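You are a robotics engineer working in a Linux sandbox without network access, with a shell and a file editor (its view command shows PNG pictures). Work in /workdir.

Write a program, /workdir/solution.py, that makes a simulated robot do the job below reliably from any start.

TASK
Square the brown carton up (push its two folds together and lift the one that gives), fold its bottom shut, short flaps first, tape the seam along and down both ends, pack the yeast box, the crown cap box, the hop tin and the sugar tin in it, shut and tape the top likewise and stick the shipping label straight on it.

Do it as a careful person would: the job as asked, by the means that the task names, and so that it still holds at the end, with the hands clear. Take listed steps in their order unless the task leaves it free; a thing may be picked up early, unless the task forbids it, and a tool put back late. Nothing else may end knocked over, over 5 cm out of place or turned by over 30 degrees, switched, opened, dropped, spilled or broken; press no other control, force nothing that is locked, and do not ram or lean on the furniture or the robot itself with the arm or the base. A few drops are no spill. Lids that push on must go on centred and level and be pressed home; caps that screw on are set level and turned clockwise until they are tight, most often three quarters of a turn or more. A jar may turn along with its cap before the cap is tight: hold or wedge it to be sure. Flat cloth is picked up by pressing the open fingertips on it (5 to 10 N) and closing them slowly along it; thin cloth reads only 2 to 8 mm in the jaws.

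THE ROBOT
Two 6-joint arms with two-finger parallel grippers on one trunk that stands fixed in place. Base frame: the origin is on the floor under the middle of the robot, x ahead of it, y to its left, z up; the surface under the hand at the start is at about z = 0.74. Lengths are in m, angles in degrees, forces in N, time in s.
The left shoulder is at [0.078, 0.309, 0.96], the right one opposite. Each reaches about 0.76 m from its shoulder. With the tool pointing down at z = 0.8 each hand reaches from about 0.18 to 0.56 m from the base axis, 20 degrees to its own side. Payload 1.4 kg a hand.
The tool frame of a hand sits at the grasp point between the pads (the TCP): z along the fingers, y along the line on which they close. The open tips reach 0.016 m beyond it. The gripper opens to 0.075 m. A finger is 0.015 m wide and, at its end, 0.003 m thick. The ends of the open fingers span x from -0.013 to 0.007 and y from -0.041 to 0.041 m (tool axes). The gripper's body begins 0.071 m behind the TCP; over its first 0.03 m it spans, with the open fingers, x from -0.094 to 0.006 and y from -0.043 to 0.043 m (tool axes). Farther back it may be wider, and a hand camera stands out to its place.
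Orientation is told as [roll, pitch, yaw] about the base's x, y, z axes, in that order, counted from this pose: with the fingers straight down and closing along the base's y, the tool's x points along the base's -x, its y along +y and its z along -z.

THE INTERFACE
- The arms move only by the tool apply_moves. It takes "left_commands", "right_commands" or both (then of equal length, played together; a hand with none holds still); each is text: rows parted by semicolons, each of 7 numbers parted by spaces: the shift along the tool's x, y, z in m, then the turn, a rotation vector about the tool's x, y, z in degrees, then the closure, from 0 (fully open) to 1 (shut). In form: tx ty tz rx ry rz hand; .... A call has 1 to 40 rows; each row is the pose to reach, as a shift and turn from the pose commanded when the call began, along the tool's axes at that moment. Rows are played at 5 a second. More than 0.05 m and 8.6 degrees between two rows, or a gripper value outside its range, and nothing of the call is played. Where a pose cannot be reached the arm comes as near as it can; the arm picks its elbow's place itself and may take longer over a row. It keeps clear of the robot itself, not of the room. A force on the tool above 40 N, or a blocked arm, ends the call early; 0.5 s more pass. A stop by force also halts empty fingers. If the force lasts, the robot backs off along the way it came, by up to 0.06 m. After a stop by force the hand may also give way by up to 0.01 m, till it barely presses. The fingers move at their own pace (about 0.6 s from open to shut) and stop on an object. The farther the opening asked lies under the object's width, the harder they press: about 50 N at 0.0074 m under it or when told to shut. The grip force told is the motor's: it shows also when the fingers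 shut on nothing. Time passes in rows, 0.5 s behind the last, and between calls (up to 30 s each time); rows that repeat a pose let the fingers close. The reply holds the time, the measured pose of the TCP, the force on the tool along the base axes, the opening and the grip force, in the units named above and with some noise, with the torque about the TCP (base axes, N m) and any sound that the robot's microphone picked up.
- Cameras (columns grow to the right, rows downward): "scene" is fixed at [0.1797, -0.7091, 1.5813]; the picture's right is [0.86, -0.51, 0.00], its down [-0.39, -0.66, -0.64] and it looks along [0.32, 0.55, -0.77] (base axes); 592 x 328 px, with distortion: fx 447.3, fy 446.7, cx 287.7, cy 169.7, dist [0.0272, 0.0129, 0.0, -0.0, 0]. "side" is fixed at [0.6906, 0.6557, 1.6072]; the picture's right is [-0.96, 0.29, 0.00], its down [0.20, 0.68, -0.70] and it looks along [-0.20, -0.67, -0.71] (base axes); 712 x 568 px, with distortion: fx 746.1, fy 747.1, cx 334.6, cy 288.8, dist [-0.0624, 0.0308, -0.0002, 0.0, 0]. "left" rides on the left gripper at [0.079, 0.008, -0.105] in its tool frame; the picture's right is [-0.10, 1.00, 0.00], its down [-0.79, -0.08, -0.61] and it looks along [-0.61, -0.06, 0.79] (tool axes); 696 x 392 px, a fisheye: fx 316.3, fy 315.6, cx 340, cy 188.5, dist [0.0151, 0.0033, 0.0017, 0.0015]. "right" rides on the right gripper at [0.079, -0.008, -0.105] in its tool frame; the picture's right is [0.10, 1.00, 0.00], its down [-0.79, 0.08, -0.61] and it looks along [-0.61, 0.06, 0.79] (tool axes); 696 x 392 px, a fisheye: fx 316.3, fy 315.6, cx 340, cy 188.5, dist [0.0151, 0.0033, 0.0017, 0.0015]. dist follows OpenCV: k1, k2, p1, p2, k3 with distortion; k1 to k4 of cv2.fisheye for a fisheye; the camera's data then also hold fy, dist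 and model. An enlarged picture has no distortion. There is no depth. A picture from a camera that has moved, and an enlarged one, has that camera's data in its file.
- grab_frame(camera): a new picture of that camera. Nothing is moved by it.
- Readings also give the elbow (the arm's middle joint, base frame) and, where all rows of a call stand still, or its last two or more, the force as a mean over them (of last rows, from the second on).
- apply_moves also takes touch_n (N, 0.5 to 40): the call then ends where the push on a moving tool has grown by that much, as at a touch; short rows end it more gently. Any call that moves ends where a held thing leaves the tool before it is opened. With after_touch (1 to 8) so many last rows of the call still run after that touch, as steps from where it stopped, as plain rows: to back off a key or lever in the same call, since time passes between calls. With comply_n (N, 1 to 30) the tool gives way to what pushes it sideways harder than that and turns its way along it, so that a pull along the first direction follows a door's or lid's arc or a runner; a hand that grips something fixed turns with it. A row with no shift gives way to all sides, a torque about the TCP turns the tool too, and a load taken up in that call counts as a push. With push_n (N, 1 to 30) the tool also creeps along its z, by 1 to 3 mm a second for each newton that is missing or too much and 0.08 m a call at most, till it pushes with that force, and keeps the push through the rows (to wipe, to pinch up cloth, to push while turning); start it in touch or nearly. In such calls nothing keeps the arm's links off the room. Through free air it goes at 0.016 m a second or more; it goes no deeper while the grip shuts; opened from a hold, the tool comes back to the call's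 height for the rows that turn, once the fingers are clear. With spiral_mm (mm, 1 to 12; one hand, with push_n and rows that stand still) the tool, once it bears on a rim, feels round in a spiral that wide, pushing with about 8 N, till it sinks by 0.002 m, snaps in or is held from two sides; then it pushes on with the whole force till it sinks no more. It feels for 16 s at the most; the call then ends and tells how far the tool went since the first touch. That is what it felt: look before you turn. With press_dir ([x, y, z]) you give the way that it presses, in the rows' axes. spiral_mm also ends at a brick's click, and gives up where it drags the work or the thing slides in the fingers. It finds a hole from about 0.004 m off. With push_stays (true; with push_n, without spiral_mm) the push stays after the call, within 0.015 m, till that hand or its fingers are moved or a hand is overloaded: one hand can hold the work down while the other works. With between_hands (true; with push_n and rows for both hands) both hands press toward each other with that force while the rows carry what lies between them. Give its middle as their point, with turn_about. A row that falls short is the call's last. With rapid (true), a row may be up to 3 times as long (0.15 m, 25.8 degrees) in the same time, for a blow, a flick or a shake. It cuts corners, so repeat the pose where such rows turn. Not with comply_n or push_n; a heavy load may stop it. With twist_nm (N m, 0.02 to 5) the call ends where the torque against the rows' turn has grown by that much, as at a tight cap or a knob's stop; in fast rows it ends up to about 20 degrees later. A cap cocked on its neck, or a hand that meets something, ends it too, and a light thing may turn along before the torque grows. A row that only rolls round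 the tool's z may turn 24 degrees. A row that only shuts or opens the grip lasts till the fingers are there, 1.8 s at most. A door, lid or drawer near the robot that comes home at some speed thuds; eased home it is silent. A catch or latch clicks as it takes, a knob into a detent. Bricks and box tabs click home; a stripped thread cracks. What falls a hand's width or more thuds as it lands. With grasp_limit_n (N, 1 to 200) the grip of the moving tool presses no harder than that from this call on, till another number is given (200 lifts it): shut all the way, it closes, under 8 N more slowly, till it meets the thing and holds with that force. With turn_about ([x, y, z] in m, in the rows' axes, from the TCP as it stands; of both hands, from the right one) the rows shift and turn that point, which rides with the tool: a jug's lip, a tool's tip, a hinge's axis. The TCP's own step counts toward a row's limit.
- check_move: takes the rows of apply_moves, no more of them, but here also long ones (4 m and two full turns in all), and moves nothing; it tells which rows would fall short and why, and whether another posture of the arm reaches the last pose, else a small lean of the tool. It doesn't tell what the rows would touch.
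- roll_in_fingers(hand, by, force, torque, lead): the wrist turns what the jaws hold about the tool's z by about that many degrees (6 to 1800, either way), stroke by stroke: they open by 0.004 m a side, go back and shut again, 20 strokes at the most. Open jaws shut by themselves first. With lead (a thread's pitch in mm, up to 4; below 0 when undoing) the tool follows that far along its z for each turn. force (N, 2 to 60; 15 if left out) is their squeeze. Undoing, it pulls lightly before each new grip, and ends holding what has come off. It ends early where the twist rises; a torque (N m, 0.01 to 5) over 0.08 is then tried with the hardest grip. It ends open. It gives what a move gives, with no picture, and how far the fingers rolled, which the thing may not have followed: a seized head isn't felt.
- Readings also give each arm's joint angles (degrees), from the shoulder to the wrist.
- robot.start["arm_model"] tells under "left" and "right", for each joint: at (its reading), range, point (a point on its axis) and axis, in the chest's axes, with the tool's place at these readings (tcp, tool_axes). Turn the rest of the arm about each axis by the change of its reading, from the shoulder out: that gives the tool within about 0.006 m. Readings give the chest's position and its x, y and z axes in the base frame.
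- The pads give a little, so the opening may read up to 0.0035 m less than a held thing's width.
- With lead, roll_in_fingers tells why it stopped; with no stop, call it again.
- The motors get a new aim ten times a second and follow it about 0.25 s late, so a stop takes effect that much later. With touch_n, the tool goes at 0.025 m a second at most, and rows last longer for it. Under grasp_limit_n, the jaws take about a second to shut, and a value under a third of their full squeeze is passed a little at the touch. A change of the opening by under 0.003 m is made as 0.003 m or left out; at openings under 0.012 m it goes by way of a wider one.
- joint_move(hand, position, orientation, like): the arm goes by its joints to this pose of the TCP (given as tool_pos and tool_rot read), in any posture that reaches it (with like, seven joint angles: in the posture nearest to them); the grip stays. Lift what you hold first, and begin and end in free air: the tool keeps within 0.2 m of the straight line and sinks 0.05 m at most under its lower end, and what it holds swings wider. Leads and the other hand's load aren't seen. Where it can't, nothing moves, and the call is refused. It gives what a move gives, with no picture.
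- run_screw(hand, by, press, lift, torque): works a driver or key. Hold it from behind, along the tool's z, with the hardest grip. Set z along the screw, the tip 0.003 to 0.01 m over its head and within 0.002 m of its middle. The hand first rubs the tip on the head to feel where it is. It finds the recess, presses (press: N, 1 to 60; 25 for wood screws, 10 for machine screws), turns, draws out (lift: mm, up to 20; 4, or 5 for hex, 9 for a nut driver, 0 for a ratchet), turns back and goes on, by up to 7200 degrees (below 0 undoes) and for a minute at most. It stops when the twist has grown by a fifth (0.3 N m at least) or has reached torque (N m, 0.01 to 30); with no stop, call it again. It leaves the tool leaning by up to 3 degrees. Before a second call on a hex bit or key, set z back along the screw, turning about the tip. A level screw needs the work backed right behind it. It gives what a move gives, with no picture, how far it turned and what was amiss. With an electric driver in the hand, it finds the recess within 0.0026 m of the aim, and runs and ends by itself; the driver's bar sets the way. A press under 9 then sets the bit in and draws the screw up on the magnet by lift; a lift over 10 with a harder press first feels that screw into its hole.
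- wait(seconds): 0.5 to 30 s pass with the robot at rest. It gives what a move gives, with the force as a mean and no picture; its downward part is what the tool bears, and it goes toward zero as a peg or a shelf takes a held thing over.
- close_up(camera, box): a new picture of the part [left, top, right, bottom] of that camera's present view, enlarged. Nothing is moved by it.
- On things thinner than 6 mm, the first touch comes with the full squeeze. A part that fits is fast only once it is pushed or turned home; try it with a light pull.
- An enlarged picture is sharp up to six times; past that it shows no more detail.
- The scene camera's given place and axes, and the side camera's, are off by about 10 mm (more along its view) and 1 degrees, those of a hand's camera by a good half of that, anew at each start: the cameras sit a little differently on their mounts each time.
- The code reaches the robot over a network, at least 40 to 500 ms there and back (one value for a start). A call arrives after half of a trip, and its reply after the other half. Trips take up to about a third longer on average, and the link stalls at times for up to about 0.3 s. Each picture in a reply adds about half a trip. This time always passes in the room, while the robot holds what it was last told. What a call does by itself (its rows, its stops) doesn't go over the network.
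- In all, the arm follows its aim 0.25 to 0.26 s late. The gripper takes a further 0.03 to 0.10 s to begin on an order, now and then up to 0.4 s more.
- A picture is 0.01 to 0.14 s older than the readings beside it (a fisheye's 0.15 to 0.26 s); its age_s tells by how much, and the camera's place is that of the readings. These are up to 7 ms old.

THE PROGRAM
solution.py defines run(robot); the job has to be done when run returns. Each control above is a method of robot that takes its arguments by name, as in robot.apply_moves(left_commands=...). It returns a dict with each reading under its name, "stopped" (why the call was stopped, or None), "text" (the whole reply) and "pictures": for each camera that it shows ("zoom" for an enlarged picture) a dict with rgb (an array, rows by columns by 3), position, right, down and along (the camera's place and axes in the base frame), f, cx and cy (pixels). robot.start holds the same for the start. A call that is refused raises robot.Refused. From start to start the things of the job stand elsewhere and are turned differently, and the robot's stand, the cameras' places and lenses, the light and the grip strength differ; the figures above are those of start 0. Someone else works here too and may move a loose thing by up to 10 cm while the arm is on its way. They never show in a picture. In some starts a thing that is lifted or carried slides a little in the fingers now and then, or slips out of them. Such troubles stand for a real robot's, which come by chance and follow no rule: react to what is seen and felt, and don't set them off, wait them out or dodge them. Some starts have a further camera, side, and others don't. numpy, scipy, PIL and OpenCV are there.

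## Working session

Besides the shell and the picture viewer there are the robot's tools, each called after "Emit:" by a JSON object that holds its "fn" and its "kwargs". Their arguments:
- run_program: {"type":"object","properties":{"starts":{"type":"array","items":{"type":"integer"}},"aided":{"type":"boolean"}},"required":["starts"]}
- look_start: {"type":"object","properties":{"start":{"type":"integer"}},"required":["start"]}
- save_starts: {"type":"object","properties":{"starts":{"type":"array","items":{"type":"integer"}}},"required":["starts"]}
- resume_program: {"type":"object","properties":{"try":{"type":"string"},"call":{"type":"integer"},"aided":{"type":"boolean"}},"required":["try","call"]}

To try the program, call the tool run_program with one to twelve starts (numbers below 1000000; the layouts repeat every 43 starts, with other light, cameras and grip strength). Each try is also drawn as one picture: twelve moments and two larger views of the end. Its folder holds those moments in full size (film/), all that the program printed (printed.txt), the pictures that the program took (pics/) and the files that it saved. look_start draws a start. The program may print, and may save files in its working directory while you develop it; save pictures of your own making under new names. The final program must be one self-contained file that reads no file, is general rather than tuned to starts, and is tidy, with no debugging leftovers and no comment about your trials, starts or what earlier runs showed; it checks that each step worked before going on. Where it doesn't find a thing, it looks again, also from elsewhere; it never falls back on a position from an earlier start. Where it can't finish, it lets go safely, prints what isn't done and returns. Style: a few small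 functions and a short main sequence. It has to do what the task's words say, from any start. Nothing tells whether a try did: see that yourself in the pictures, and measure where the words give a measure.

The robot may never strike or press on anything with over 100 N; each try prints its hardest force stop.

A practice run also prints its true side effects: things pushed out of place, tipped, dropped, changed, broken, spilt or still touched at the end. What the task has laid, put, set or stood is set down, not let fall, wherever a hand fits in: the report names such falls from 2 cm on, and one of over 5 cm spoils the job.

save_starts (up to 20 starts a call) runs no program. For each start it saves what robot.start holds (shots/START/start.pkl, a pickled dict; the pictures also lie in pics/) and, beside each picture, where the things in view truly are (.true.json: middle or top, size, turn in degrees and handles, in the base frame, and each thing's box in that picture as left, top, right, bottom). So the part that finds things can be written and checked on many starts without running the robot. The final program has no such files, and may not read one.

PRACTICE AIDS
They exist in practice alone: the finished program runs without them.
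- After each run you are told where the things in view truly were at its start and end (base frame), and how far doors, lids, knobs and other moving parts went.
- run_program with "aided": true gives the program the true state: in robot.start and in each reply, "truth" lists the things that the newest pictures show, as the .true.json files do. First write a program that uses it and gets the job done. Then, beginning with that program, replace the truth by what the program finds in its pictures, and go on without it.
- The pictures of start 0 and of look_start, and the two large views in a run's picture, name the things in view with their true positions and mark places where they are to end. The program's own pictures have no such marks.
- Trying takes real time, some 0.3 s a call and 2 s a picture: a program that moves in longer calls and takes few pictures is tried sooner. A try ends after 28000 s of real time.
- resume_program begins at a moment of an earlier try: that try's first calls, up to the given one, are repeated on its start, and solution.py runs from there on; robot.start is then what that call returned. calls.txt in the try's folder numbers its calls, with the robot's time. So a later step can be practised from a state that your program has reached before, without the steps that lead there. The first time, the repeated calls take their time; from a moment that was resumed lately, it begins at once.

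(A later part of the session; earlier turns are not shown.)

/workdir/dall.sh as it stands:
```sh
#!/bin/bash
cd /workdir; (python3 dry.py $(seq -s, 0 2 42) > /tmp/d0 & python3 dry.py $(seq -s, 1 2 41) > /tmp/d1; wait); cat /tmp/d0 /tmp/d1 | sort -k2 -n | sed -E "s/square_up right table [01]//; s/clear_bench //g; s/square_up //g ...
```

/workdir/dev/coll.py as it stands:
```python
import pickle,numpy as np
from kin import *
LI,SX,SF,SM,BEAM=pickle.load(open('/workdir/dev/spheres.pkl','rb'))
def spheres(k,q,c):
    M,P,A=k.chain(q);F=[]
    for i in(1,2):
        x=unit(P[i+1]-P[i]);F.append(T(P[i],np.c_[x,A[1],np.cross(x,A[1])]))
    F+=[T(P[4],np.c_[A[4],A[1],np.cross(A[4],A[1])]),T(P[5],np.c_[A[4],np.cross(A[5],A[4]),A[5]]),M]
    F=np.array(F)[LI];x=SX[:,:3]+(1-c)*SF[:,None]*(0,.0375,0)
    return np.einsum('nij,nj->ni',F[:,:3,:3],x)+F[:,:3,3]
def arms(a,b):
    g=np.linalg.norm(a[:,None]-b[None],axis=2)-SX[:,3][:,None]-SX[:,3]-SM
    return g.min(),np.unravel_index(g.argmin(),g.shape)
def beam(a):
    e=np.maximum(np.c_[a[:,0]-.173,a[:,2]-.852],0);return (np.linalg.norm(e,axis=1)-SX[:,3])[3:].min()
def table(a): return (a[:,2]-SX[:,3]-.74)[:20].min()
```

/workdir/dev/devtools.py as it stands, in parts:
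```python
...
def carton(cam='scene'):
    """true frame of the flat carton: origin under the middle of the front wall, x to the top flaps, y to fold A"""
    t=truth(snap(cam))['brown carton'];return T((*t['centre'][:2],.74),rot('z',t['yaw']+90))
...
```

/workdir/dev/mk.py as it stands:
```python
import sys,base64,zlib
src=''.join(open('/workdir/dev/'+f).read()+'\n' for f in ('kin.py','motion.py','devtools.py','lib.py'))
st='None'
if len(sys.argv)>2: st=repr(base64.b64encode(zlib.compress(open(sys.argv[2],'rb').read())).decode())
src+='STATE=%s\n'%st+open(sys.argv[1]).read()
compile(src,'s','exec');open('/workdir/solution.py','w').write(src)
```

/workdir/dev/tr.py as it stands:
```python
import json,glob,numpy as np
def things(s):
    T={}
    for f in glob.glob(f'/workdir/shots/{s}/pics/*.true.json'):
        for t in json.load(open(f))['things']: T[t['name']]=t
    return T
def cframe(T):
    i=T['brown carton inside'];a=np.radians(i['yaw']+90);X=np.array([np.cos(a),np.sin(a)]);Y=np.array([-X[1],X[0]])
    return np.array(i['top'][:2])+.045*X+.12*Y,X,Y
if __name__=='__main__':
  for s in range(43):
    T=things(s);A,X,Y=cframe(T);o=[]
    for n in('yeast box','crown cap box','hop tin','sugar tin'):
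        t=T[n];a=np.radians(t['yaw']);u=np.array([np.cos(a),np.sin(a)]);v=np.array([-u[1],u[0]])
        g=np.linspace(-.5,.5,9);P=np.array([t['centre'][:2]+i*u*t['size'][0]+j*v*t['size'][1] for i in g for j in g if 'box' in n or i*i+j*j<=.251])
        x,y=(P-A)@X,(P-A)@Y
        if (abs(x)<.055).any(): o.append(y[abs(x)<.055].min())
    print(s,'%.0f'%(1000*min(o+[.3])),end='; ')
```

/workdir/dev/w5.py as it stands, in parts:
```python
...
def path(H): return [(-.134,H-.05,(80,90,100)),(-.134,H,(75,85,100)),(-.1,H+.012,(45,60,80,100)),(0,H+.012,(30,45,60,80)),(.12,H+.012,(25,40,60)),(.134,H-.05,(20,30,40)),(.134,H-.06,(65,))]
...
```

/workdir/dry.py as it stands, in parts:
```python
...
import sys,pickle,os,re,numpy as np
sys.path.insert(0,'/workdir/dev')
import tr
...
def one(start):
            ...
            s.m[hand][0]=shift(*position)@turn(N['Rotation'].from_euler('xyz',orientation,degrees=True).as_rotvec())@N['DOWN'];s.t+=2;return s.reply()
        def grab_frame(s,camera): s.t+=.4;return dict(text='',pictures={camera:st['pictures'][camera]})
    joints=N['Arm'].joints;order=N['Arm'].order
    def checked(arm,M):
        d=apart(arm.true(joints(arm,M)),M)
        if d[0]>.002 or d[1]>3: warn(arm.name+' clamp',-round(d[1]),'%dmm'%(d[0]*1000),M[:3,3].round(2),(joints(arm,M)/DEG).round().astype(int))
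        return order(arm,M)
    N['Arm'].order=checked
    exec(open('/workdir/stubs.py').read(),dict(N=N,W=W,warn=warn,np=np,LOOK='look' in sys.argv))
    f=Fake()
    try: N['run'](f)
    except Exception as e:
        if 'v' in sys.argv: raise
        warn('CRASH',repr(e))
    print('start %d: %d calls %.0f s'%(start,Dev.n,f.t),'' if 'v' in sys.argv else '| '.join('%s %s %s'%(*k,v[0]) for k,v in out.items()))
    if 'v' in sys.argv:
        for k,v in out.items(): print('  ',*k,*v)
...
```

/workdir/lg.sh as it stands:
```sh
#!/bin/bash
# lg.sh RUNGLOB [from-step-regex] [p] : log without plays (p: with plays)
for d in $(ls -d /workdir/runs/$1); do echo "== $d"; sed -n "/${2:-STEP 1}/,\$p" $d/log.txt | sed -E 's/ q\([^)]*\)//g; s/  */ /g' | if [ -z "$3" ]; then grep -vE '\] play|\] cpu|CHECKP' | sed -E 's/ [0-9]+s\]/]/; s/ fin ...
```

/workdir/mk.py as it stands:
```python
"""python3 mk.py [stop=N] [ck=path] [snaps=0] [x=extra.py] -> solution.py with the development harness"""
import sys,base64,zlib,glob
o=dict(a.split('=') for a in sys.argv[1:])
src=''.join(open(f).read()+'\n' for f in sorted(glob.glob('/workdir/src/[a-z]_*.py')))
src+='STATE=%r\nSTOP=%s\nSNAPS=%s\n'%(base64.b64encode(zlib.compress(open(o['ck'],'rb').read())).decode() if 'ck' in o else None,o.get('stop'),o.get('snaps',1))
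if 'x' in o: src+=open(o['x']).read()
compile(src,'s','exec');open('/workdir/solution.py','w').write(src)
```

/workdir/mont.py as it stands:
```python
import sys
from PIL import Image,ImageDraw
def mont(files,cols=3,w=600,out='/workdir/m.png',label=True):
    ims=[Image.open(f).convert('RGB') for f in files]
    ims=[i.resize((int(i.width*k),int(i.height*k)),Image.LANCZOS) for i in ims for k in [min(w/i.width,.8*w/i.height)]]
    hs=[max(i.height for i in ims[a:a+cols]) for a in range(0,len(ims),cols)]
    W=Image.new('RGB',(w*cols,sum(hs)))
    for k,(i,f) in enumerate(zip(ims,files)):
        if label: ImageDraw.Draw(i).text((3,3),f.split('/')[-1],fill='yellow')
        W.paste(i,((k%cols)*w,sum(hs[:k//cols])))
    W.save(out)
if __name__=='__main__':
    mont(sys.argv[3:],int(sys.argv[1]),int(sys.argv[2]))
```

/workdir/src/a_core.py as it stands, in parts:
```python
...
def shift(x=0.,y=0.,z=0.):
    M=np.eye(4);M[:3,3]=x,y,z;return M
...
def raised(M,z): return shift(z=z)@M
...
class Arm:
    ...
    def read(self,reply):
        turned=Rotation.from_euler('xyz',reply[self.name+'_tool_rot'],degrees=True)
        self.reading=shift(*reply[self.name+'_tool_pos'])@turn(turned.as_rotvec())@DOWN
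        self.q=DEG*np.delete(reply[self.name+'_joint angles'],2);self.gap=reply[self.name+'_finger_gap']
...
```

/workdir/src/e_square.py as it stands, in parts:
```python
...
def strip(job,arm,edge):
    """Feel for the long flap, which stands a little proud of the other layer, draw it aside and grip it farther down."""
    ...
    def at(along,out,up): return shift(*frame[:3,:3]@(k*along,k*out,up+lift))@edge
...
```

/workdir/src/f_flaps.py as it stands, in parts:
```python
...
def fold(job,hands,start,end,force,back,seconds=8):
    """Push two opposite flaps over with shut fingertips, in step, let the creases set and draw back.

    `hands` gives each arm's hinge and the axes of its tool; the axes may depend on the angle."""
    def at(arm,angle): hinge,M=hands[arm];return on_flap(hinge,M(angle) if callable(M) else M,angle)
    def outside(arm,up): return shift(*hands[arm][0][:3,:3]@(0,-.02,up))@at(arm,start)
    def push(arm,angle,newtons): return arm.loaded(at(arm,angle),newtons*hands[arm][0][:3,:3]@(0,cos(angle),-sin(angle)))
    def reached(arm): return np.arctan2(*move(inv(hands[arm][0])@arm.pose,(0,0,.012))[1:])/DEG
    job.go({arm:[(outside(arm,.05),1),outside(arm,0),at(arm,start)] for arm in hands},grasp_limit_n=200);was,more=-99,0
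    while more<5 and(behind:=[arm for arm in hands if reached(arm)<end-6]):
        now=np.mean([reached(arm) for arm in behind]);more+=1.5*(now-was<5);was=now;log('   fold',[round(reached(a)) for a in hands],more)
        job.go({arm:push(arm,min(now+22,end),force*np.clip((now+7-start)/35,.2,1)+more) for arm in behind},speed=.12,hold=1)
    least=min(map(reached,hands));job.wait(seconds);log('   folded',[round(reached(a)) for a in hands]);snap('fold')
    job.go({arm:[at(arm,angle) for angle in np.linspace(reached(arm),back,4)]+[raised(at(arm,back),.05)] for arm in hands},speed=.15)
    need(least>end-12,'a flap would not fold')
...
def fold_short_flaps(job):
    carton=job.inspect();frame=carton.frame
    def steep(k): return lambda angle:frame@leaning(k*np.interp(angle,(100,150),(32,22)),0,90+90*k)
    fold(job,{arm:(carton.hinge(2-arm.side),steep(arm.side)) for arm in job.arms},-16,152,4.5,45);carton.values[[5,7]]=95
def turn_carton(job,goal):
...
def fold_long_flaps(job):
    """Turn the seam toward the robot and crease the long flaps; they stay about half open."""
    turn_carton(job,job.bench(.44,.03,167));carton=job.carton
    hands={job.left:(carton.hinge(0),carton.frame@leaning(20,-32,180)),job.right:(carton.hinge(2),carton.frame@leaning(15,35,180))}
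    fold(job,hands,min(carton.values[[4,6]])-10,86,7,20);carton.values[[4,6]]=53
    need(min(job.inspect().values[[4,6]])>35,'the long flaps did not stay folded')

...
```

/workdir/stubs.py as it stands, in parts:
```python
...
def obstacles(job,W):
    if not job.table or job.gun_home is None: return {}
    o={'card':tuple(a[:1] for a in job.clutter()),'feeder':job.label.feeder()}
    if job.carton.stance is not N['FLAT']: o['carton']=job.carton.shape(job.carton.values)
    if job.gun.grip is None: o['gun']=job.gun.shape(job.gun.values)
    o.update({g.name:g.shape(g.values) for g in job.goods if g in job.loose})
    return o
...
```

```bash
cd /workdir && cat > ed.py <<'E'
import glob
def sub(a,b,n=1):
    "replace in whichever source file holds it"
    fs=[f for f in sorted(glob.glob('/workdir/src/*.py'))+['/workdir/stubs.py','/workdir/dry.py'] if a in open(f).read()];assert fs,('missing',a[:70]);assert len(fs)==1 or n==0,(fs,a[:70])
    for f in fs:
        s=open(f).read();assert n==0 or s.count(a)==n,(s.count(a),a[:70]);open(f,'w').write(s.replace(a,b))
def redef(name,text):
    "replace a top-level function"
    import re
    for f in sorted(glob.glob('/workdir/src/[a-y]_*.py')):
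        s=open(f).read();m=re.search(r'^def %s\(.*\n(?:(?: .*)?\n)*?(?=\S|\Z|\n\S)'%name,s,re.M)
        if m: open(f,'w').write(s[:m.start()]+text.lstrip('\n')+s[m.end():]);return
    raise KeyError(name)
E
python3 - <<'E'
import sys;sys.path.insert(0,'/workdir')
from ed import *
sub("    def outside(arm,up): return shift(*hands[arm][0][:3,:3]@(0,-.02,up))@at(arm,start)\n","")
sub("[(outside(arm,.05),1),outside(arm,0),at(arm,start)]","[(raised(at(arm,start),.05),1),at(arm,start),at(arm,max(start,-18))]")
sub("np.clip((now+7-start)/35,.2,1)","np.clip((now+26)/35,.2,1)")
sub("},-16,152,4.5,45)","},-34,152,4.5,45)")
sub("min(carton.values[[4,6]])-10,86","min(*carton.values[[4,6]],0)-28,86")
sub("if job.carton.stance is not N['FLAT']: o['carton']","if job.carton.stance is not N['FLAT'] and 'fold_' not in N['Dev'].step: o['carton']")
E
python3 mk.py; time ./dall.sh 's/2square right table [01]//; s/(3|8)splay_ (left|right) clamp -[345]//g;s/7turn_o (left|right) clamp -[345]//g; s/(6|12)tape_s left carton -1[2-4]//g; s/9pack left carton -[12]//; s/9pack arms (9|1[0-9])//; s/12tape_s gun-carton [4-9]//; s/[0-9]+splay_ arms (9|1[0-9])//g; s/(\| *)+/|/g'
```

```text
0: 1clear_ left beam 9|4fold_s arms 10|6tape_s gun-carton 10|7turn_o right clamp -11|7turn_o left beam 4|12tape_s gun-carton 3;1:6tape_s left carton -15|6tape_s gun-carton 10|7turn_o left beam 3|12tape_s gun-carton 3;2:6tape_s left carton -15|6tape_s gun-carton 10|7turn_o left beam 3|12tape_s gun-carton 3;3: 1clear_ left beam -9|2square right gun -9|6tape_s right beam -12|6tape_s left carton -16|6tape_s right limit -3|7turn_o left beam 3|12tape_s gun-card 1|13return right beam -12;4:4fold_s arms 10|6tape_s right limit -3|6tape_s gun-carton 10|7turn_o right clamp -7|7turn_o left beam 4|12tape_s gun-carton 3;5:3splay_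 left clamp -6|4fold_s arms 10|6tape_s left carton -16|6tape_s right limit -1|7turn_o right clamp -8;7: 1clear_ left beam 7|6tape_s left carton -15|6tape_s gun-carton 10|7turn_o left beam 3|12tape_s gun-carton 3|14stick_ right clamp -6;8:6tape_s right beam -12|6tape_s left carton -15|6tape_s right limit -3|6tape_s gun-carton 10|7turn_o left beam 3|12tape_s gun-card 1|12tape_s gun-carton 3|13return right beam -12;9:4fold_s arms 10|7turn_o right clamp -6;10:4fold_s arms 10|6tape_s right limit -3|6tape_s gun-carton 10|7turn_o right clamp -7|7turn_o left beam 4|12tape_s gun-carton 3;11:4fold_s arms 10|6tape_s gun-carton 10|7turn_o right clamp -7|7turn_o left beam 4|12tape_s gun-carton 3;13:4fold_s arms 10|6tape_s right beam -12|6tape_s gun-carton 10|7turn_o right clamp -9|7turn_o left beam 4|12tape_s gun-card 0|12tape_s gun-carton 3|13return right beam -12;14:4fold_s arms 10|7turn_o right clamp -6;15:6tape_s left carton -15|6tape_s gun-carton 10|7turn_o left beam 3|12tape_s gun-carton 3;16:4fold_s arms 10|6tape_s right limit -3|6tape_s gun-carton 10|7turn_o right clamp -7|7turn_o left beam 4|12tape_s gun-carton 3;17:4fold_s arms 10|6tape_s right limit -3|6tape_s gun-carton 10|7turn_o right clamp -7|7turn_o left beam 4|12tape_s gun-carton 3|14stick_ right limit -9|14stick_ right TOO FAR -1;18:4fold_s arms 10|6tape_s gun-carton 10|7turn_o right clamp -9|7turn_o left beam 4|9pack left beam 3|12tape_s gun-carton 3|14stick_ right limit -5;19:4fold_s arms 10|6tape_s gun-carton 10|7turn_o right clamp -9|7turn_o left beam 4|12tape_s gun-carton 3|14stick_ right limit -5;20:4fold_s arms 10|7turn_o right clamp -6|14stick_ right clamp -4|14stick_ right limit -6|14stick_ right TOO FAR -1;21:4fold_s arms 10|6tape_s gun-carton 10|7turn_o right clamp -11|7turn_o left beam 4|12tape_s gun-carton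 3;22:6tape_s left carton -15|6tape_s right limit -3|6tape_s gun-carton 10|7turn_o left beam 3|12tape_s gun-carton 3;23:6tape_s left carton -15|6tape_s gun-carton 10|7turn_o left beam 3|12tape_s gun-carton 3;24:4fold_s arms 10|6tape_s gun-carton 10|7turn_o right clamp -11|7turn_o left beam 4|12tape_s gun-carton 3;25:4fold_s arms 10|6tape_s right beam -12|6tape_s gun-carton 10|7turn_o right clamp -9|7turn_o left beam 4|12tape_s gun-card 0|12tape_s gun-carton 3|13return right beam -12;26:6tape_s left carton -15|6tape_s gun-carton 10|7turn_o left beam 3|12tape_s gun-carton 3|14stick_ right carton 2;27:3splay_ left clamp -8|4fold_s arms 10|6tape_s left carton -17|7turn_o right clamp -10|9pack left clamp -4;28: 1clear_ rake yeast box 1|3splay_ left clamp -16|3splay_ left carton -1|4fold_s arms 7|5fold_l left clamp -23|6tape_s right limit -1|6tape_s left clamp -5|7turn_o right clamp -8|8splay_ left clamp -8|9pack arms 6|9pack left clamp -10;29:6tape_s left carton -15|6tape_s gun-carton 10|7turn_o left beam 3|12tape_s gun-carton 3;30:6tape_s right beam -12|6tape_s left carton -15|6tape_s gun-carton 10|6tape_s right limit -1|7turn_o left beam 3|12tape_s gun-card 1|13return right beam -12;31:4fold_s arms 10|6tape_s right limit -3|6tape_s gun-carton 10|7turn_o right clamp -7|7turn_o left beam 4|12tape_s gun-carton 3;32:4fold_s arms 10|6tape_s right limit -3|6tape_s gun-carton 10|7turn_o right clamp -7|7turn_o left beam 4|12tape_s gun-carton 3|14stick_ right carton -12;33:6tape_s left carton -15|6tape_s gun-carton 10|7turn_o left beam 3|9pack left beam 10|12tape_s gun-carton 3|14stick_ right carton -13;34:6tape_s left carton -15|6tape_s gun-carton 10|7turn_o left beam 3|12tape_s gun-carton 3|14stick_ right carton -7;35:3splay_ left clamp -8|4fold_s arms 10|6tape_s left carton -17|7turn_o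 right clamp -10|9pack left clamp -4;36:4fold_s arms 10|6tape_s gun-carton 10|7turn_o right clamp -11|7turn_o left beam 4|12tape_s gun-carton 3;37:6tape_s left carton -16|7turn_o left beam 3;38:6tape_s left carton -15|6tape_s right limit -3|6tape_s gun-carton 10|7turn_o left beam 3|12tape_s gun-carton 3;39:4fold_s arms 10|6tape_s gun-carton 10|7turn_o right clamp -11|7turn_o left beam 4|9pack left beam 9|12tape_s gun-carton 3;40:4fold_s arms 10|6tape_s right limit -3|6tape_s gun-carton 10|7turn_o right clamp -7|7turn_o left beam 4|12tape_s gun-carton 3|14stick_ right limit -9|14stick_ right TOO FAR -1;41:4fold_s arms 10|6tape_s right limit -2|6tape_s gun-carton 10|7turn_o right clamp -9|7turn_o left beam 4|12tape_s gun-carton 3;42: 1clear_ rake hop tin 1|4fold_s arms 10|6tape_s gun-carton 10|7turn_o right clamp -11|7turn_o left beam 4|12tape_s gun-carton 3;
real	3m2.536s
user	5m51.703s
sys	0m0.681s
```

```bash
cd /workdir && cat > dall.sh <<'E'
#!/bin/bash
# dall.sh [regex of kinds to show] [starts]
cd /workdir; S=${2:-$(seq -s, 0 42)}
A=$(echo $S | tr , '\n' | awk 'NR%2' | paste -sd,); B=$(echo $S | tr , '\n' | awk '!(NR%2)' | paste -sd,)
(python3 dry.py $A > /tmp/d0 & python3 dry.py $B > /tmp/d1; wait)
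cat /tmp/d0 /tmp/d1 | python3 -c "
import sys,re,collections
K=collections.defaultdict(list)
for l in sys.stdin:
    m=re.match(r'start (\d+): \d+ calls \d+ s (.*)',l)
    if not m: print(l[:300]);continue
    for w in filter(None,m[2].split('| ')):
        k,v=w.strip().rsplit(' ',1)
        try: K[k].append((float(v),int(m[1])))
        except ValueError: K[w[:150]].append((0,int(m[1])))
for k in sorted(K,key=lambda k:(int(re.match(r'\d+',k)[0]),k)):
    if re.search(sys.argv[1],k): print(k,'n=%d'%len(K[k]),*['%d:%d'%(s,v) for v,s in sorted(K[k])[:6]])
" "${1:-.}"
E
```

```text
(no output)
```

Emit:
{"fn": "run_program", "kwargs": {"starts": [12,42,28], "aided": true}}

```text
start 12: the program ran to its end; ended at 523 s after 294 calls; force stops 0; side effects: none; picture: runs/064_start12/film.png
truly, at the start (base frame, m): brown carton middle [0.48, 0.075, 0.742], turned -90.0 degrees; yeast box middle [0.378, 0.305, 0.755], turned -171.0 degrees; brown carton inside top [0.435, 0.075, 0.828], turned -90.0 degrees; crown cap box middle [0.385, 0.469, 0.76], turned -155.0 degrees; hop tin middle [0.682, 0.282, 0.76], turned -85.0 degrees; sugar tin middle [0.568, 0.294, 0.759], turned 86.0 degrees; shipping label middle [0.665, -0.28, 0.815], turned -90.0 degrees; brown carton back bottom flap middle [0.386, -0.095, 0.752], turned to 0.0 degrees (shut 90.0, open 0.0); brown carton right bottom flap middle [0.39, -0.13, 0.745], turned to -0.0 degrees (shut 90.0, open 0.0); brown carton front bottom flap middle [0.386, 0.075, 0.742], turned to 0.0 degrees (shut 90.0, open 0.0); brown carton left bottom flap middle [0.39, 0.11, 0.749], turned to 0.0 degrees (shut 90.0, open 0.0); brown carton back wall middle [0.48, -0.095, 0.752], turned to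 178.0 degrees (shut 90.0, open 0.0); brown carton left wall middle [0.48, 0.11, 0.749], turned to 2.0 degrees (shut 90.0, open 0.0); brown carton right wall middle [0.48, -0.13, 0.745], turned to 2.0 degrees (shut 90.0, open 0.0); brown carton back top flap middle [0.574, -0.095, 0.752], turned to 0.0 degrees (shut 90.0, open 0.0); brown carton left top flap middle [0.57, 0.11, 0.749], turned to 0.0 degrees (shut 90.0, open 0.0)
truly, at the end (base frame, m): brown carton middle [0.391, 0.093, 0.915], turned -5.0 degrees; yeast box middle [0.378, 0.305, 0.755], turned -171.0 degrees; brown carton inside top [0.396, 0.137, 0.829], turned -5.0 degrees; crown cap box middle [0.385, 0.469, 0.76], turned -155.0 degrees; hop tin middle [0.488, 0.468, 0.76], turned -84.0 degrees; sugar tin middle [0.568, 0.294, 0.759], turned 86.0 degrees; shipping label middle [0.665, -0.28, 0.815], turned -90.0 degrees; brown carton front bottom flap middle [0.396, 0.143, 0.872], turned to 90.3 degrees (shut 90.0, open 0.0); brown carton left bottom flap middle [0.32, 0.144, 0.83], turned to 93.8 degrees (shut 90.0, open 0.0); brown carton left wall middle [0.273, 0.104, 0.828], turned to 87.8 degrees (shut 90.0, open 0.0); brown carton front top flap middle [0.382, -0.001, 0.915], turned to 1.1 degrees (shut 90.0, open 0.0); red tape gun middle [0.36, -0.35, 0.769], turned 45.0 degrees; brown carton back bottom flap middle [0.403, 0.142, 0.785], turned to 90.3 degrees (shut 90.0, open 0.0); brown carton right bottom flap middle [0.477, 0.129, 0.827], turned to 94.1 degrees (shut 90.0, open 0.0); brown carton left top flap middle [0.266, 0.014, 0.828], turned to 1.2 degrees (shut 90.0, open 0.0); brown carton right wall middle [0.516, 0.081, 0.828], turned to 87.8 degrees (shut 90.0, open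 0.0)
truly, parts that move: brown carton back bottom flap turns from 90 (shut) to 0 (open) degrees: 0 at the start, -46 to 90.4 on the way, 90.3 at the end; brown carton right bottom flap turns from 90 (shut) to 0 (open) degrees: -0 at the start, -8.5 to 158 on the way, 94.1 at the end; brown carton front bottom flap turns from 90 (shut) to 0 (open) degrees: 0 at the start, -31.4 to 90.4 on the way, 90.3 at the end; brown carton left bottom flap turns from 90 (shut) to 0 (open) degrees: 0 at the start, -5.5 to 157.5 on the way, 93.8 at the end; brown carton back wall turns from 90 (shut) to 0 (open) degrees: 178 at the start, 45 to 178 on the way, 92.2 at the end; brown carton left wall turns from 90 (shut) to 0 (open) degrees: 2 at the start, 1.9 to 135 on the way, 87.8 at the end; brown carton right wall turns from 90 (shut) to 0 (open) degrees: 2 at the start, 2 to 135 on the way, 87.8 at the end; brown carton back top flap turns from 90 (shut) to 0 (open) degrees: 0 at the start, -1.5 to 1.4 on the way, 0.6 at the end

start 42: the program ran to its end; ended at 625 s after 351 calls; force stops 0; side effects: none; picture: runs/064_start42/film.png
truly, at the start (base frame, m): brown carton middle [0.382, -0.098, 0.742], turned -97.0 degrees; yeast box middle [0.434, 0.106, 0.755], turned 161.0 degrees; brown carton inside top [0.338, -0.092, 0.828], turned -97.0 degrees; crown cap box middle [0.314, 0.169, 0.76], turned -39.0 degrees; hop tin middle [0.61, -0.149, 0.76], turned -78.0 degrees; sugar tin middle [0.556, 0.09, 0.759], turned 133.0 degrees; shipping label middle [0.69, -0.413, 0.815], turned -69.0 degrees; brown carton back wall middle [0.363, -0.266, 0.752], turned to 178.0 degrees (shut 90.0, open 0.0); brown carton back bottom flap middle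 [0.27, -0.256, 0.752], turned to 0.0 degrees (shut 90.0, open 0.0); brown carton left wall middle [0.386, -0.063, 0.749], turned to 2.0 degrees (shut 90.0, open 0.0); brown carton front bottom flap middle [0.289, -0.087, 0.742], turned to 0.0 degrees (shut 90.0, open 0.0); brown carton right wall middle [0.359, -0.301, 0.745], turned to 2.0 degrees (shut 90.0, open 0.0); brown carton back top flap middle [0.456, -0.277, 0.752], turned to 0.0 degrees (shut 90.0, open 0.0); brown carton left bottom flap middle [0.297, -0.052, 0.749], turned to 0.0 degrees (shut 90.0, open 0.0); brown carton right bottom flap middle [0.269, -0.291, 0.745], turned to -0.0 degrees (shut 90.0, open 0.0); brown carton front top flap middle [0.475, -0.108, 0.742], turned to 0.0 degrees (shut 90.0, open 0.0)
truly, at the end (base frame, m): brown carton middle [0.333, 0.057, 0.915], turned -27.0 degrees; yeast box middle [0.419, 0.315, 0.755], turned -180.0 degrees; brown carton inside top [0.353, 0.097, 0.829], turned -27.0 degrees; crown cap box middle [0.296, 0.313, 0.76], turned 0.0 degrees; hop tin middle [0.511, 0.326, 0.767], turned 12.0 degrees; sugar tin middle [0.384, 0.238, 0.759], turned 133.0 degrees; shipping label middle [0.69, -0.413, 0.815], turned -69.0 degrees; brown carton front bottom flap middle [0.356, 0.102, 0.872], turned to 90.3 degrees (shut 90.0, open 0.0); brown carton left bottom flap middle [0.285, 0.131, 0.83], turned to 93.3 degrees (shut 90.0, open 0.0); brown carton front top flap middle [0.29, -0.026, 0.914], turned to 1.6 degrees (shut 90.0, open 0.0); brown carton left wall middle [0.227, 0.111, 0.828], turned to 87.8 degrees (shut 90.0, open 0.0); brown carton right top flap middle [0.403, -0.079, 0.829], turned to 0.2 degrees (shut 90.0, open 0.0); brown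 carton back bottom flap middle [0.361, 0.1, 0.785], turned to 90.3 degrees (shut 90.0, open 0.0); brown carton right bottom flap middle [0.426, 0.06, 0.827], turned to 93.3 degrees (shut 90.0, open 0.0); brown carton left top flap middle [0.187, 0.031, 0.828], turned to 0.6 degrees (shut 90.0, open 0.0); brown carton right wall middle [0.444, 0.001, 0.828], turned to 87.8 degrees (shut 90.0, open 0.0)
truly, parts that move: brown carton back wall turns from 90 (shut) to 0 (open) degrees: 178 at the start, 55.4 to 178 on the way, 92.2 at the end; brown carton back bottom flap turns from 90 (shut) to 0 (open) degrees: 0 at the start, -35 to 90.4 on the way, 90.3 at the end; brown carton left wall turns from 90 (shut) to 0 (open) degrees: 2 at the start, 1.9 to 124.6 on the way, 87.8 at the end; brown carton front bottom flap turns from 90 (shut) to 0 (open) degrees: 0 at the start, -32 to 90.4 on the way, 90.3 at the end; brown carton right wall turns from 90 (shut) to 0 (open) degrees: 2 at the start, 2 to 124.6 on the way, 87.8 at the end; brown carton back top flap turns from 90 (shut) to 0 (open) degrees: 0 at the start, -1.2 to 2.5 on the way, 1.2 at the end; brown carton left bottom flap turns from 90 (shut) to 0 (open) degrees: 0 at the start, -4.5 to 157 on the way, 93.3 at the end; brown carton right bottom flap turns from 90 (shut) to 0 (open) degrees: -0 at the start, -8.5 to 157 on the way, 93.3 at the end

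start 28: the program ran to its end; ended at 700 s after 360 calls; force stops 0; side effects: kit carton back bottom is still touched; kit gun is still touched; picture: runs/064_start28/film.png
truly, at the start (base frame, m): brown carton middle [0.497, -0.087, 0.742], turned -100.0 degrees; yeast box middle [0.725, 0.022, 0.755], turned -97.0 degrees; brown carton inside top [0.453, -0.079, 0.828], turned -100.0 degrees; crown cap box middle [0.435, 0.313, 0.76], turned 45.0 degrees; hop tin middle [0.461, 0.122, 0.76], turned -89.0 degrees; sugar tin middle [0.575, 0.268, 0.759], turned 26.0 degrees; shipping label middle [0.671, -0.38, 0.815], turned -112.0 degrees; brown carton left bottom flap middle [0.415, -0.037, 0.749], turned to 0.0 degrees (shut 90.0, open 0.0); brown carton back bottom flap middle [0.374, -0.238, 0.752], turned to 0.0 degrees (shut 90.0, open 0.0); brown carton front bottom flap middle [0.405, -0.071, 0.742], turned to 0.0 degrees (shut 90.0, open 0.0); brown carton right bottom flap middle [0.372, -0.273, 0.745], turned to -0.0 degrees (shut 90.0, open 0.0); brown carton left wall middle [0.504, -0.053, 0.749], turned to 2.0 degrees (shut 90.0, open 0.0); brown carton back wall middle [0.467, -0.255, 0.752], turned to 178.0 degrees (shut 90.0, open 0.0); brown carton right wall middle [0.46, -0.289, 0.745], turned to 2.0 degrees (shut 90.0, open 0.0); brown carton back top flap middle [0.559, -0.272, 0.752], turned to 0.0 degrees (shut 90.0, open 0.0); brown carton left top flap middle [0.592, -0.069, 0.749], turned to 0.0 degrees (shut 90.0, open 0.0)
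truly, at the end (base frame, m): brown carton middle [0.447, -0.107, 0.876], turned -15.0 degrees; yeast box middle [0.447, 0.253, 0.755], turned 89.0 degrees; brown carton inside top [0.468, -0.023, 0.921], turned -15.0 degrees; crown cap box middle [0.383, 0.356, 0.76], turned 0.0 degrees; hop tin middle [0.487, 0.358, 0.76], turned -88.0 degrees; sugar tin middle [0.363, 0.269, 0.759], turned 27.0 degrees; shipping label middle [0.671, -0.38, 0.815], turned -112.0 degrees; brown carton back bottom flap middle [0.486, 0.018, 0.927], turned to 90.4 degrees (shut 90.0, open 0.0); brown carton back wall middle [0.496, 0.06, 0.876], turned to 92.3 degrees (shut 90.0, open 0.0); red tape gun middle [0.267, 0.011, 1.055], turned -30.0 degrees; brown carton left bottom flap middle [0.395, -0.005, 0.919], turned to 95.7 degrees (shut 90.0, open 0.0); brown carton right bottom flap middle [0.548, -0.042, 0.919], turned to 95.1 degrees (shut 90.0, open 0.0); brown carton front bottom flap middle [0.457, -0.065, 0.927], turned to 90.4 degrees (shut 90.0, open 0.0); brown carton left wall middle [0.354, 0.007, 0.876], turned to 87.7 degrees (shut 90.0, open 0.0); brown carton right wall middle [0.589, -0.054, 0.876], turned to 87.7 degrees (shut 90.0, open 0.0); brown carton back top flap middle [0.497, 0.06, 0.783], turned to -0.6 degrees (shut 90.0, open 0.0)
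truly, parts that move: brown carton left bottom flap turns from 90 (shut) to 0 (open) degrees: 0 at the start, -5.5 to 158.2 on the way, 95.7 at the end; brown carton back bottom flap turns from 90 (shut) to 0 (open) degrees: 0 at the start, -38.4 to 90.4 on the way, 90.4 at the end; brown carton front bottom flap turns from 90 (shut) to 0 (open) degrees: 0 at the start, -39.7 to 90.4 on the way, 90.4 at the end; brown carton right bottom flap turns from 90 (shut) to 0 (open) degrees: -0 at the start, -6.8 to 157.1 on the way, 95.1 at the end; brown carton left wall turns from 90 (shut) to 0 (open) degrees: 2 at the start, 2 to 135 on the way, 87.7 at the end; brown carton back wall turns from 90 (shut) to 0 (open) degrees: 178 at the start, 45 to 178 on the way, 92.3 at the end; brown carton right wall turns from 90 (shut) to 0 (open) degrees: 2 at the start, 2 to 135 on the way, 87.7 at the end; brown carton back top flap turns from 90 (shut) to 0 (open) degrees: 0 at the start, -1.6 to 2.4 on the way, -0.6 at the end
```

```bash
cd /workdir; ./lg.sh '064_start12' 'STEP 2' | cut -c1-200
```

```text
== /workdir/runs/064_start12
[38] STEP 2 square_up
[42] carton [0.74] 0.74 (480 -12) (0 2 0 0 0 0) mv(0 1) ERR (0 1) -0 
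[47] carton [0.8] 0.80 (431 19) (1 2 0 0 0 0) mv(11 -6) ERR (0 1) -0 
[51] carton [0.82] 0.82 (431 19) (1 2 0 0 0 0) mv(0 -1) ERR (0 0) -0 
[55] carton [0.71] 0.71 (430 18) (0 2 0 0 0 0) mv(-1 0) ERR (-1 0) -1 
[66] carton [0.65] 0.65 (366 -3) (90 179 0 0 -2 0) mv(-1 7) ERR (0 -3) -0 bw178 lw2 rw2
[91] carton [0.81] 0.81 (371 2) (90 98 2 -1 -3 2) mv(-4 5) ERR (0 3) -1 bw95 lw85 rw85
[101] carton [0.72] 0.72 (369 8) (90 87 7 6 -3 5) mv(-3 5) ERR (3 0) -1 bw89 lw91 rw91
[103] snap s103_square_up_end bw89 lw91 rw91
[103] STEP 3 splay_long_flaps
[106] carton [0.72] 0.72 (369 8) (90 87 6 7 -4 6) mv(0 0) ERR (2 0) -1 bw89 lw91 rw91
[107] fold [-18, -20] 0.0
[108] fold [-1, 0] 0.0
[109] fold [12, 15] 0.0
[110] fold [20, 20] 0.0
[111] fold [20, 20] 1.5
[112] fold [28, 27] 1.5
[113] fold [28, 26] 3.0
[115] folded [40, 35]
[116] snap s116_splay_long_flaps_fold bbf-46 bw90 fbf-31 lw90 rw90
[119] snap s119_splay_long_flaps_end bbf-22 bw90 fbf-14 lw90 rw90
[119] STEP 4 fold_short_flaps
[123] carton [0.74] 0.74 (369 10) (89 89 -19 1 -4 4) mv(0 2) ERR (-1 0) 0 bbf-22 bw90 fbf-14 lw90 rw90
[124] fold [-18, -19] 0.0
[125] fold [1, 1] 0.0
[126] fold [21, 19] 0.0
[127] fold [42, 41] 0.0
[128] fold [63, 63] 0.0
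[129] fold [86, 87] 0.0
[130] fold [112, 113] 0.0
[131] fold [140, 143] 0.0
[133] folded [152, 154]
[134] snap s134_fold_short_flaps_fold bw90 fbf-14 lbf158 lw90 rbf158 rw90
[137] snap s137_fold_short_flaps_end bbf-22 bw90 fbf-14 lbf96 lw90 rbf96 rw90
[137] STEP 5 fold_long_flaps
[141] carton [0.73] 0.73 (370 9) (89 90 -18 98 -4 98) mv(1 -1) ERR (0 2) 0 bbf-22 bw90 fbf-14 lbf96 lw90 rbf96 rw90
[141] turn left (30 93 263) [-0.643 -0.059 -0.764]
[149] carton [0.76] 0.76 (440 21) (165 90 -22 98 -9 98) mv(0 -9) ERR (-1 1) -1 bbf-22 bw92 fbf-10 lbf96 lw88 rbf96
[150] fold [-19, -18] 0.0
[151] fold [-4, -2] 0.0
[152] fold [18, 15] 0.0
[153] fold [40, 40] 0.0
[154] fold [64, 65] 0.0
[156] folded [85, 87]
[157] snap s157_fold_long_flaps_fold bbf90 bw92 fbf90 lbf96 lw88 rbf96 rw88
[162] carton [0.78] 0.78 (441 20) (165 91 54 98 54 99) mv(1 -1) ERR (0 2) -1 bbf53 bw92 fbf53 lbf96 lw88 rbf96
[164] snap s164_fold_long_flaps_end bbf53 bw92 fbf53 lbf96 lw88 rbf96
[164] STEP 6 tape_seam
[164] park [ 0.49 -0.28 45. ] 0.025301515190164853
[166] tape gun [0.69] 0.69 (642 -433) (5) mv(0 1) ERR (-2 1) 0 
[169] snap s169_tape_seam_gripped bbf53 lbf96
[171] snap s171_tape_seam_lifted bbf53 lbf96 lw88
[175] tape gun [0.71] 0.71 (490 -280) (45) mv(0 0) ERR (-1 3) 0 
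[179] carton [0.71] 0.71 (440 21) (165 90 54 98 54 99) mv(-1 1) ERR (-1 3) -1 bbf53 bw92 fbf53 lbf96 lw88
[183] carton [0.61] 0.61 (440 22) (167 93 93 98 95 102) mv(-1 1) ERR (0 4) 1 bbf90 bw92 fbf90 lbf96 lw88 rbf96
[185] tape gun [0.57] 0.57 (490 -283) (45) mv(-1 -3) ERR (-2 0) -0 
[188] snap s188_tape_seam_gripped bbf90 bw92 fbf90 lbf96 lw88 rbf96
[190] snap s190_tape_seam_lifted bbf90 bw92 fbf90 lbf96 lw88 rbf96
[193] snap s193_tape_seam_far bbf90 bw92 fbf90 lbf96 lw88 rbf96 rw88
[194] snap s194_tape_seam_far bbf90 bw92 fbf90 lbf96 lw88 rbf96 rw88
[195] roller (-139 6 -46) []
[196] roller (-131 1 -44) ['rip']
[197] roller (-131 3 -1) ['rip']
[198] roller (-104 -4 15) ['rip']
[199] roller (-58 -1 13) ['rip', 'rip']
[200] snap s200_tape_seam_top bbf90 bw92 fbf90 lbf96 lw88 rbf96
[204] roller (113 3 10) ['rip', 'rip', 'rip', 'rip', 'rip']
[205] roller (152 1 -13) []
[206] roller (133 -3 -15) []
[208] roller (127 0 -37) ['rip']
[209] snap s209_tape_seam_near bbf90 bw92 fbf90 lbf96 lw88 rbf96 rw88
[210] roller (126 4 -46) []
[211] roller (122 9 -47) ['snap', 'rip', 'snap']
[218] tape gun [0.57] 0.57 (492 -285) (44) mv(2 -2) ERR (-1 0) -1 
[221] carton [0.92] 0.92 (445 16) (168 92 89 98 89 101) mv(6 -6) ERR (2 0) 0 bbf90 bw92 fbf90 lbf96 lw88 rbf96
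[222] tape [0.195 0.175 0.176 0.171 0.162 0.151 0.127 0.109 0.244 0.243]
[224] snap s224_tape_seam_end bbf90 bw92 fbf90 lbf96 lw88 rbf96
[224] STEP 7 turn_over
[228] carton [0.86] 0.86 (443 19) (-12 89 3 4 4 4) mv(-2 2) ERR (0 3) -0 bbf90 bw92 fbf90 lbf96 lw88
[234] snap s234_turn_over_flip bbf90 bw92 fbf90 ftf3 lbf95 rbf95 rw88
[241] carton [0.29, 0.27, 0.3, 0.15, 0.14, 0.29, 0.18] 0.00 0 mv0 bbf90 fbf90 lbf94 lw88 rbf94 rw88
[244] carton [0.29, 0.27, 0.17, 0.3, 0.15, 0.29, 0.19] 0.00 0 mv0 bbf90 fbf90 lbf94 lw88 rbf94 rw88
[244] TROUBLE the carton was not found again
[245] snap s245_turn_over_trouble bbf90 fbf90 lbf94 lw88 rbf94 rw88
[262] carton [0.29, 0.28, 0.28, 0.29, 0.24, 0.29, 0.29] 0.00 0 mv0 bbf90 fbf90 lbf94 lw88 rbf94 rw88
[262] tape gun [0.83] 0.83 (494 -285) (44) mv(2 0) ERR (1 0) -1 
[262] label [0.9] 0.90 (665 -282) (0) mv(0 0) ERR (0 0) 0 
[262] yeast box [0.77] 0.77 (378 304) (7) mv(-1 0) ERR (0 2) -2 
[262] crown cap box [0.92] 0.92 (387 467) (25) mv(-1 0) ERR (1 0) 0 
[262] hop tin [0.73] 0.73 (490 467) (0) mv(3 3) ERR (2 1) 84 
[262] sugar tin [0.78] 0.78 (571 291) (0) mv(-1 1) ERR (2 0) -86 
[265] carton [0.28, 0.28, 0.29, 0.18, 0.26, 0.29, 0.19] 0.00 0 mv0 bbf90 fbf90 lbf94 lw88 rbf94 rw88
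[268] carton [0.28, 0.27, 0.28, 0.18, 0.26, 0.28, 0.27] 0.00 0 mv0 bbf90 fbf90 lbf94 lw88 rbf94 rw88
[268] TROUBLE the carton was not found again
[269] snap s269_turn_over_trouble bbf90 fbf90 lbf94 lw88 rbf94 rw88
[286] carton [0.28, 0.28, 0.24, 0.25, 0.28, 0.28, 0.11] 0.00 0 mv0 bbf90 fbf90 lbf94 lw88 rbf94 rw88
[286] tape gun [0.81] 0.81 (494 -285) (44) mv(0 0) ERR (1 0) -1 
[286] label [0.89] 0.89 (665 -283) (0) mv(0 0) ERR (-1 0) -0 
[286] yeast box [0.74] 0.74 (378 304) (7) mv(0 -1) ERR (0 1) -2 
[286] crown cap box [0.92] 0.92 (387 467) (25) mv(0 0) ERR (1 0) 0 
[286] hop tin [0.77] 0.77 (491 466) (0) mv(0 0) ERR (2 1) 84 
[286] sugar tin [0.78] 0.78 (570 291) (0) mv(0 0) ERR (2 0) -86 
[289] carton [0.29, 0.28, 0.28, 0.28, 0.29, 0.3, 0.19] 0.00 0 mv0 bbf90 fbf90 lbf94 lw88 rbf94 rw88
[292] carton [0.29, 0.28, 0.27, 0.27, 0.3, 0.28, 0.24] 0.00 0 mv0 bbf90 fbf90 lbf94 lw88 rbf94 rw88
[292] TROUBLE the carton was not found again
[293] snap s293_turn_over_trouble bbf90 fbf90 lbf94 lw88 rbf94 rw88
[293] GAVE UP turn_over
[294] snap s294_turn_over_gaveup bbf90 fbf90 lbf94 lw88 rbf94 rw88
```

```bash
cd /workdir && ./lg.sh '064_start12' '^.228 ' p | head -12 | cut -c1-230; python3 mont.py 3 420 runs/064_start12/s224*.jpg runs/064_start12/s234*.jpg runs/064_start12/s245*.jpg  $(ls runs/064_start42/s*flip.jpg | head -1) $(ls runs/064_start12/s19[3]*.jpg runs/064_start12/s171*.jpg)
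```

```text
== /workdir/runs/064_start12
[228 435s] find carton [0.86] 0.86 (443 19) (-12 89 3 4 4 4) moved (-2 2) ERR (0 3) -0 bbf90 bw92 fbf90 lbf96 lw88
[229 441s] play 19 L (477 200 942) e(0 1 1) 0deg F(-6 -6 1) g63.6 R (399 -160 941) e(-1 -1 1) 0deg F(-3 -1 4) g0.0
[230 442s] play 2 L (467 141 882) e(3 0 2) 1deg F(0 1 1) g63.6 R (411 -100 881) e(0 1 1) 0deg F(0 -2 4) g0.0
[231 444s] play 2 L (460 122 878) e(0 1 -3) 0deg F(5 2 -4) g63.6 R (415 -83 882) e(-1 -1 1) 0deg F(0 0 3) g0.0
[232 445s] play 4 L (457 119 878) e(15 23 -3) 4deg F(2 9 0) g63.6 R (414 -80 882) e(8 -17 -6) 4deg F(-3 -9 0) g0.0
[233 452s] play 30 L (474 85 958) e(23 6 84) 17deg F(-6 4 18) g62.7 R (469 -85 931) e(16 -7 58) 11deg F(-1 -3 12) g0.0
[234 452s] snap s234_turn_over_flip bbf90 bw92 fbf90 ftf3 lbf95 rbf95 rw88
[235 454s] play 3 L (482 101 957) e(21 -3 87) 18deg F(-2 0 16) g63.0 R (466 -104 880) e(3 0 12) 2deg F(1 -1 0) g0.0
[236 455s] play 3 L (470 158 870) e(8 4 1) 2deg F(0 2 0) g63.6 R (462 -153 872) e(-1 1 2) 0deg F(-4 3 0) g0.0
[237 457s] play 3 L (433 182 990) e(1 -1 1) 0deg F(-4 -3 -2) g63.6 R (433 -183 990) e(1 0 1) 0deg F(-1 2 -2) g0.0
[238 463s] play 27 L (290 260 1070) e(0 0 0) 1deg F(0 1 0) g74.4 R (289 -260 1072) e(-1 0 2) 1deg F(2 -1 2) g74.7
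```

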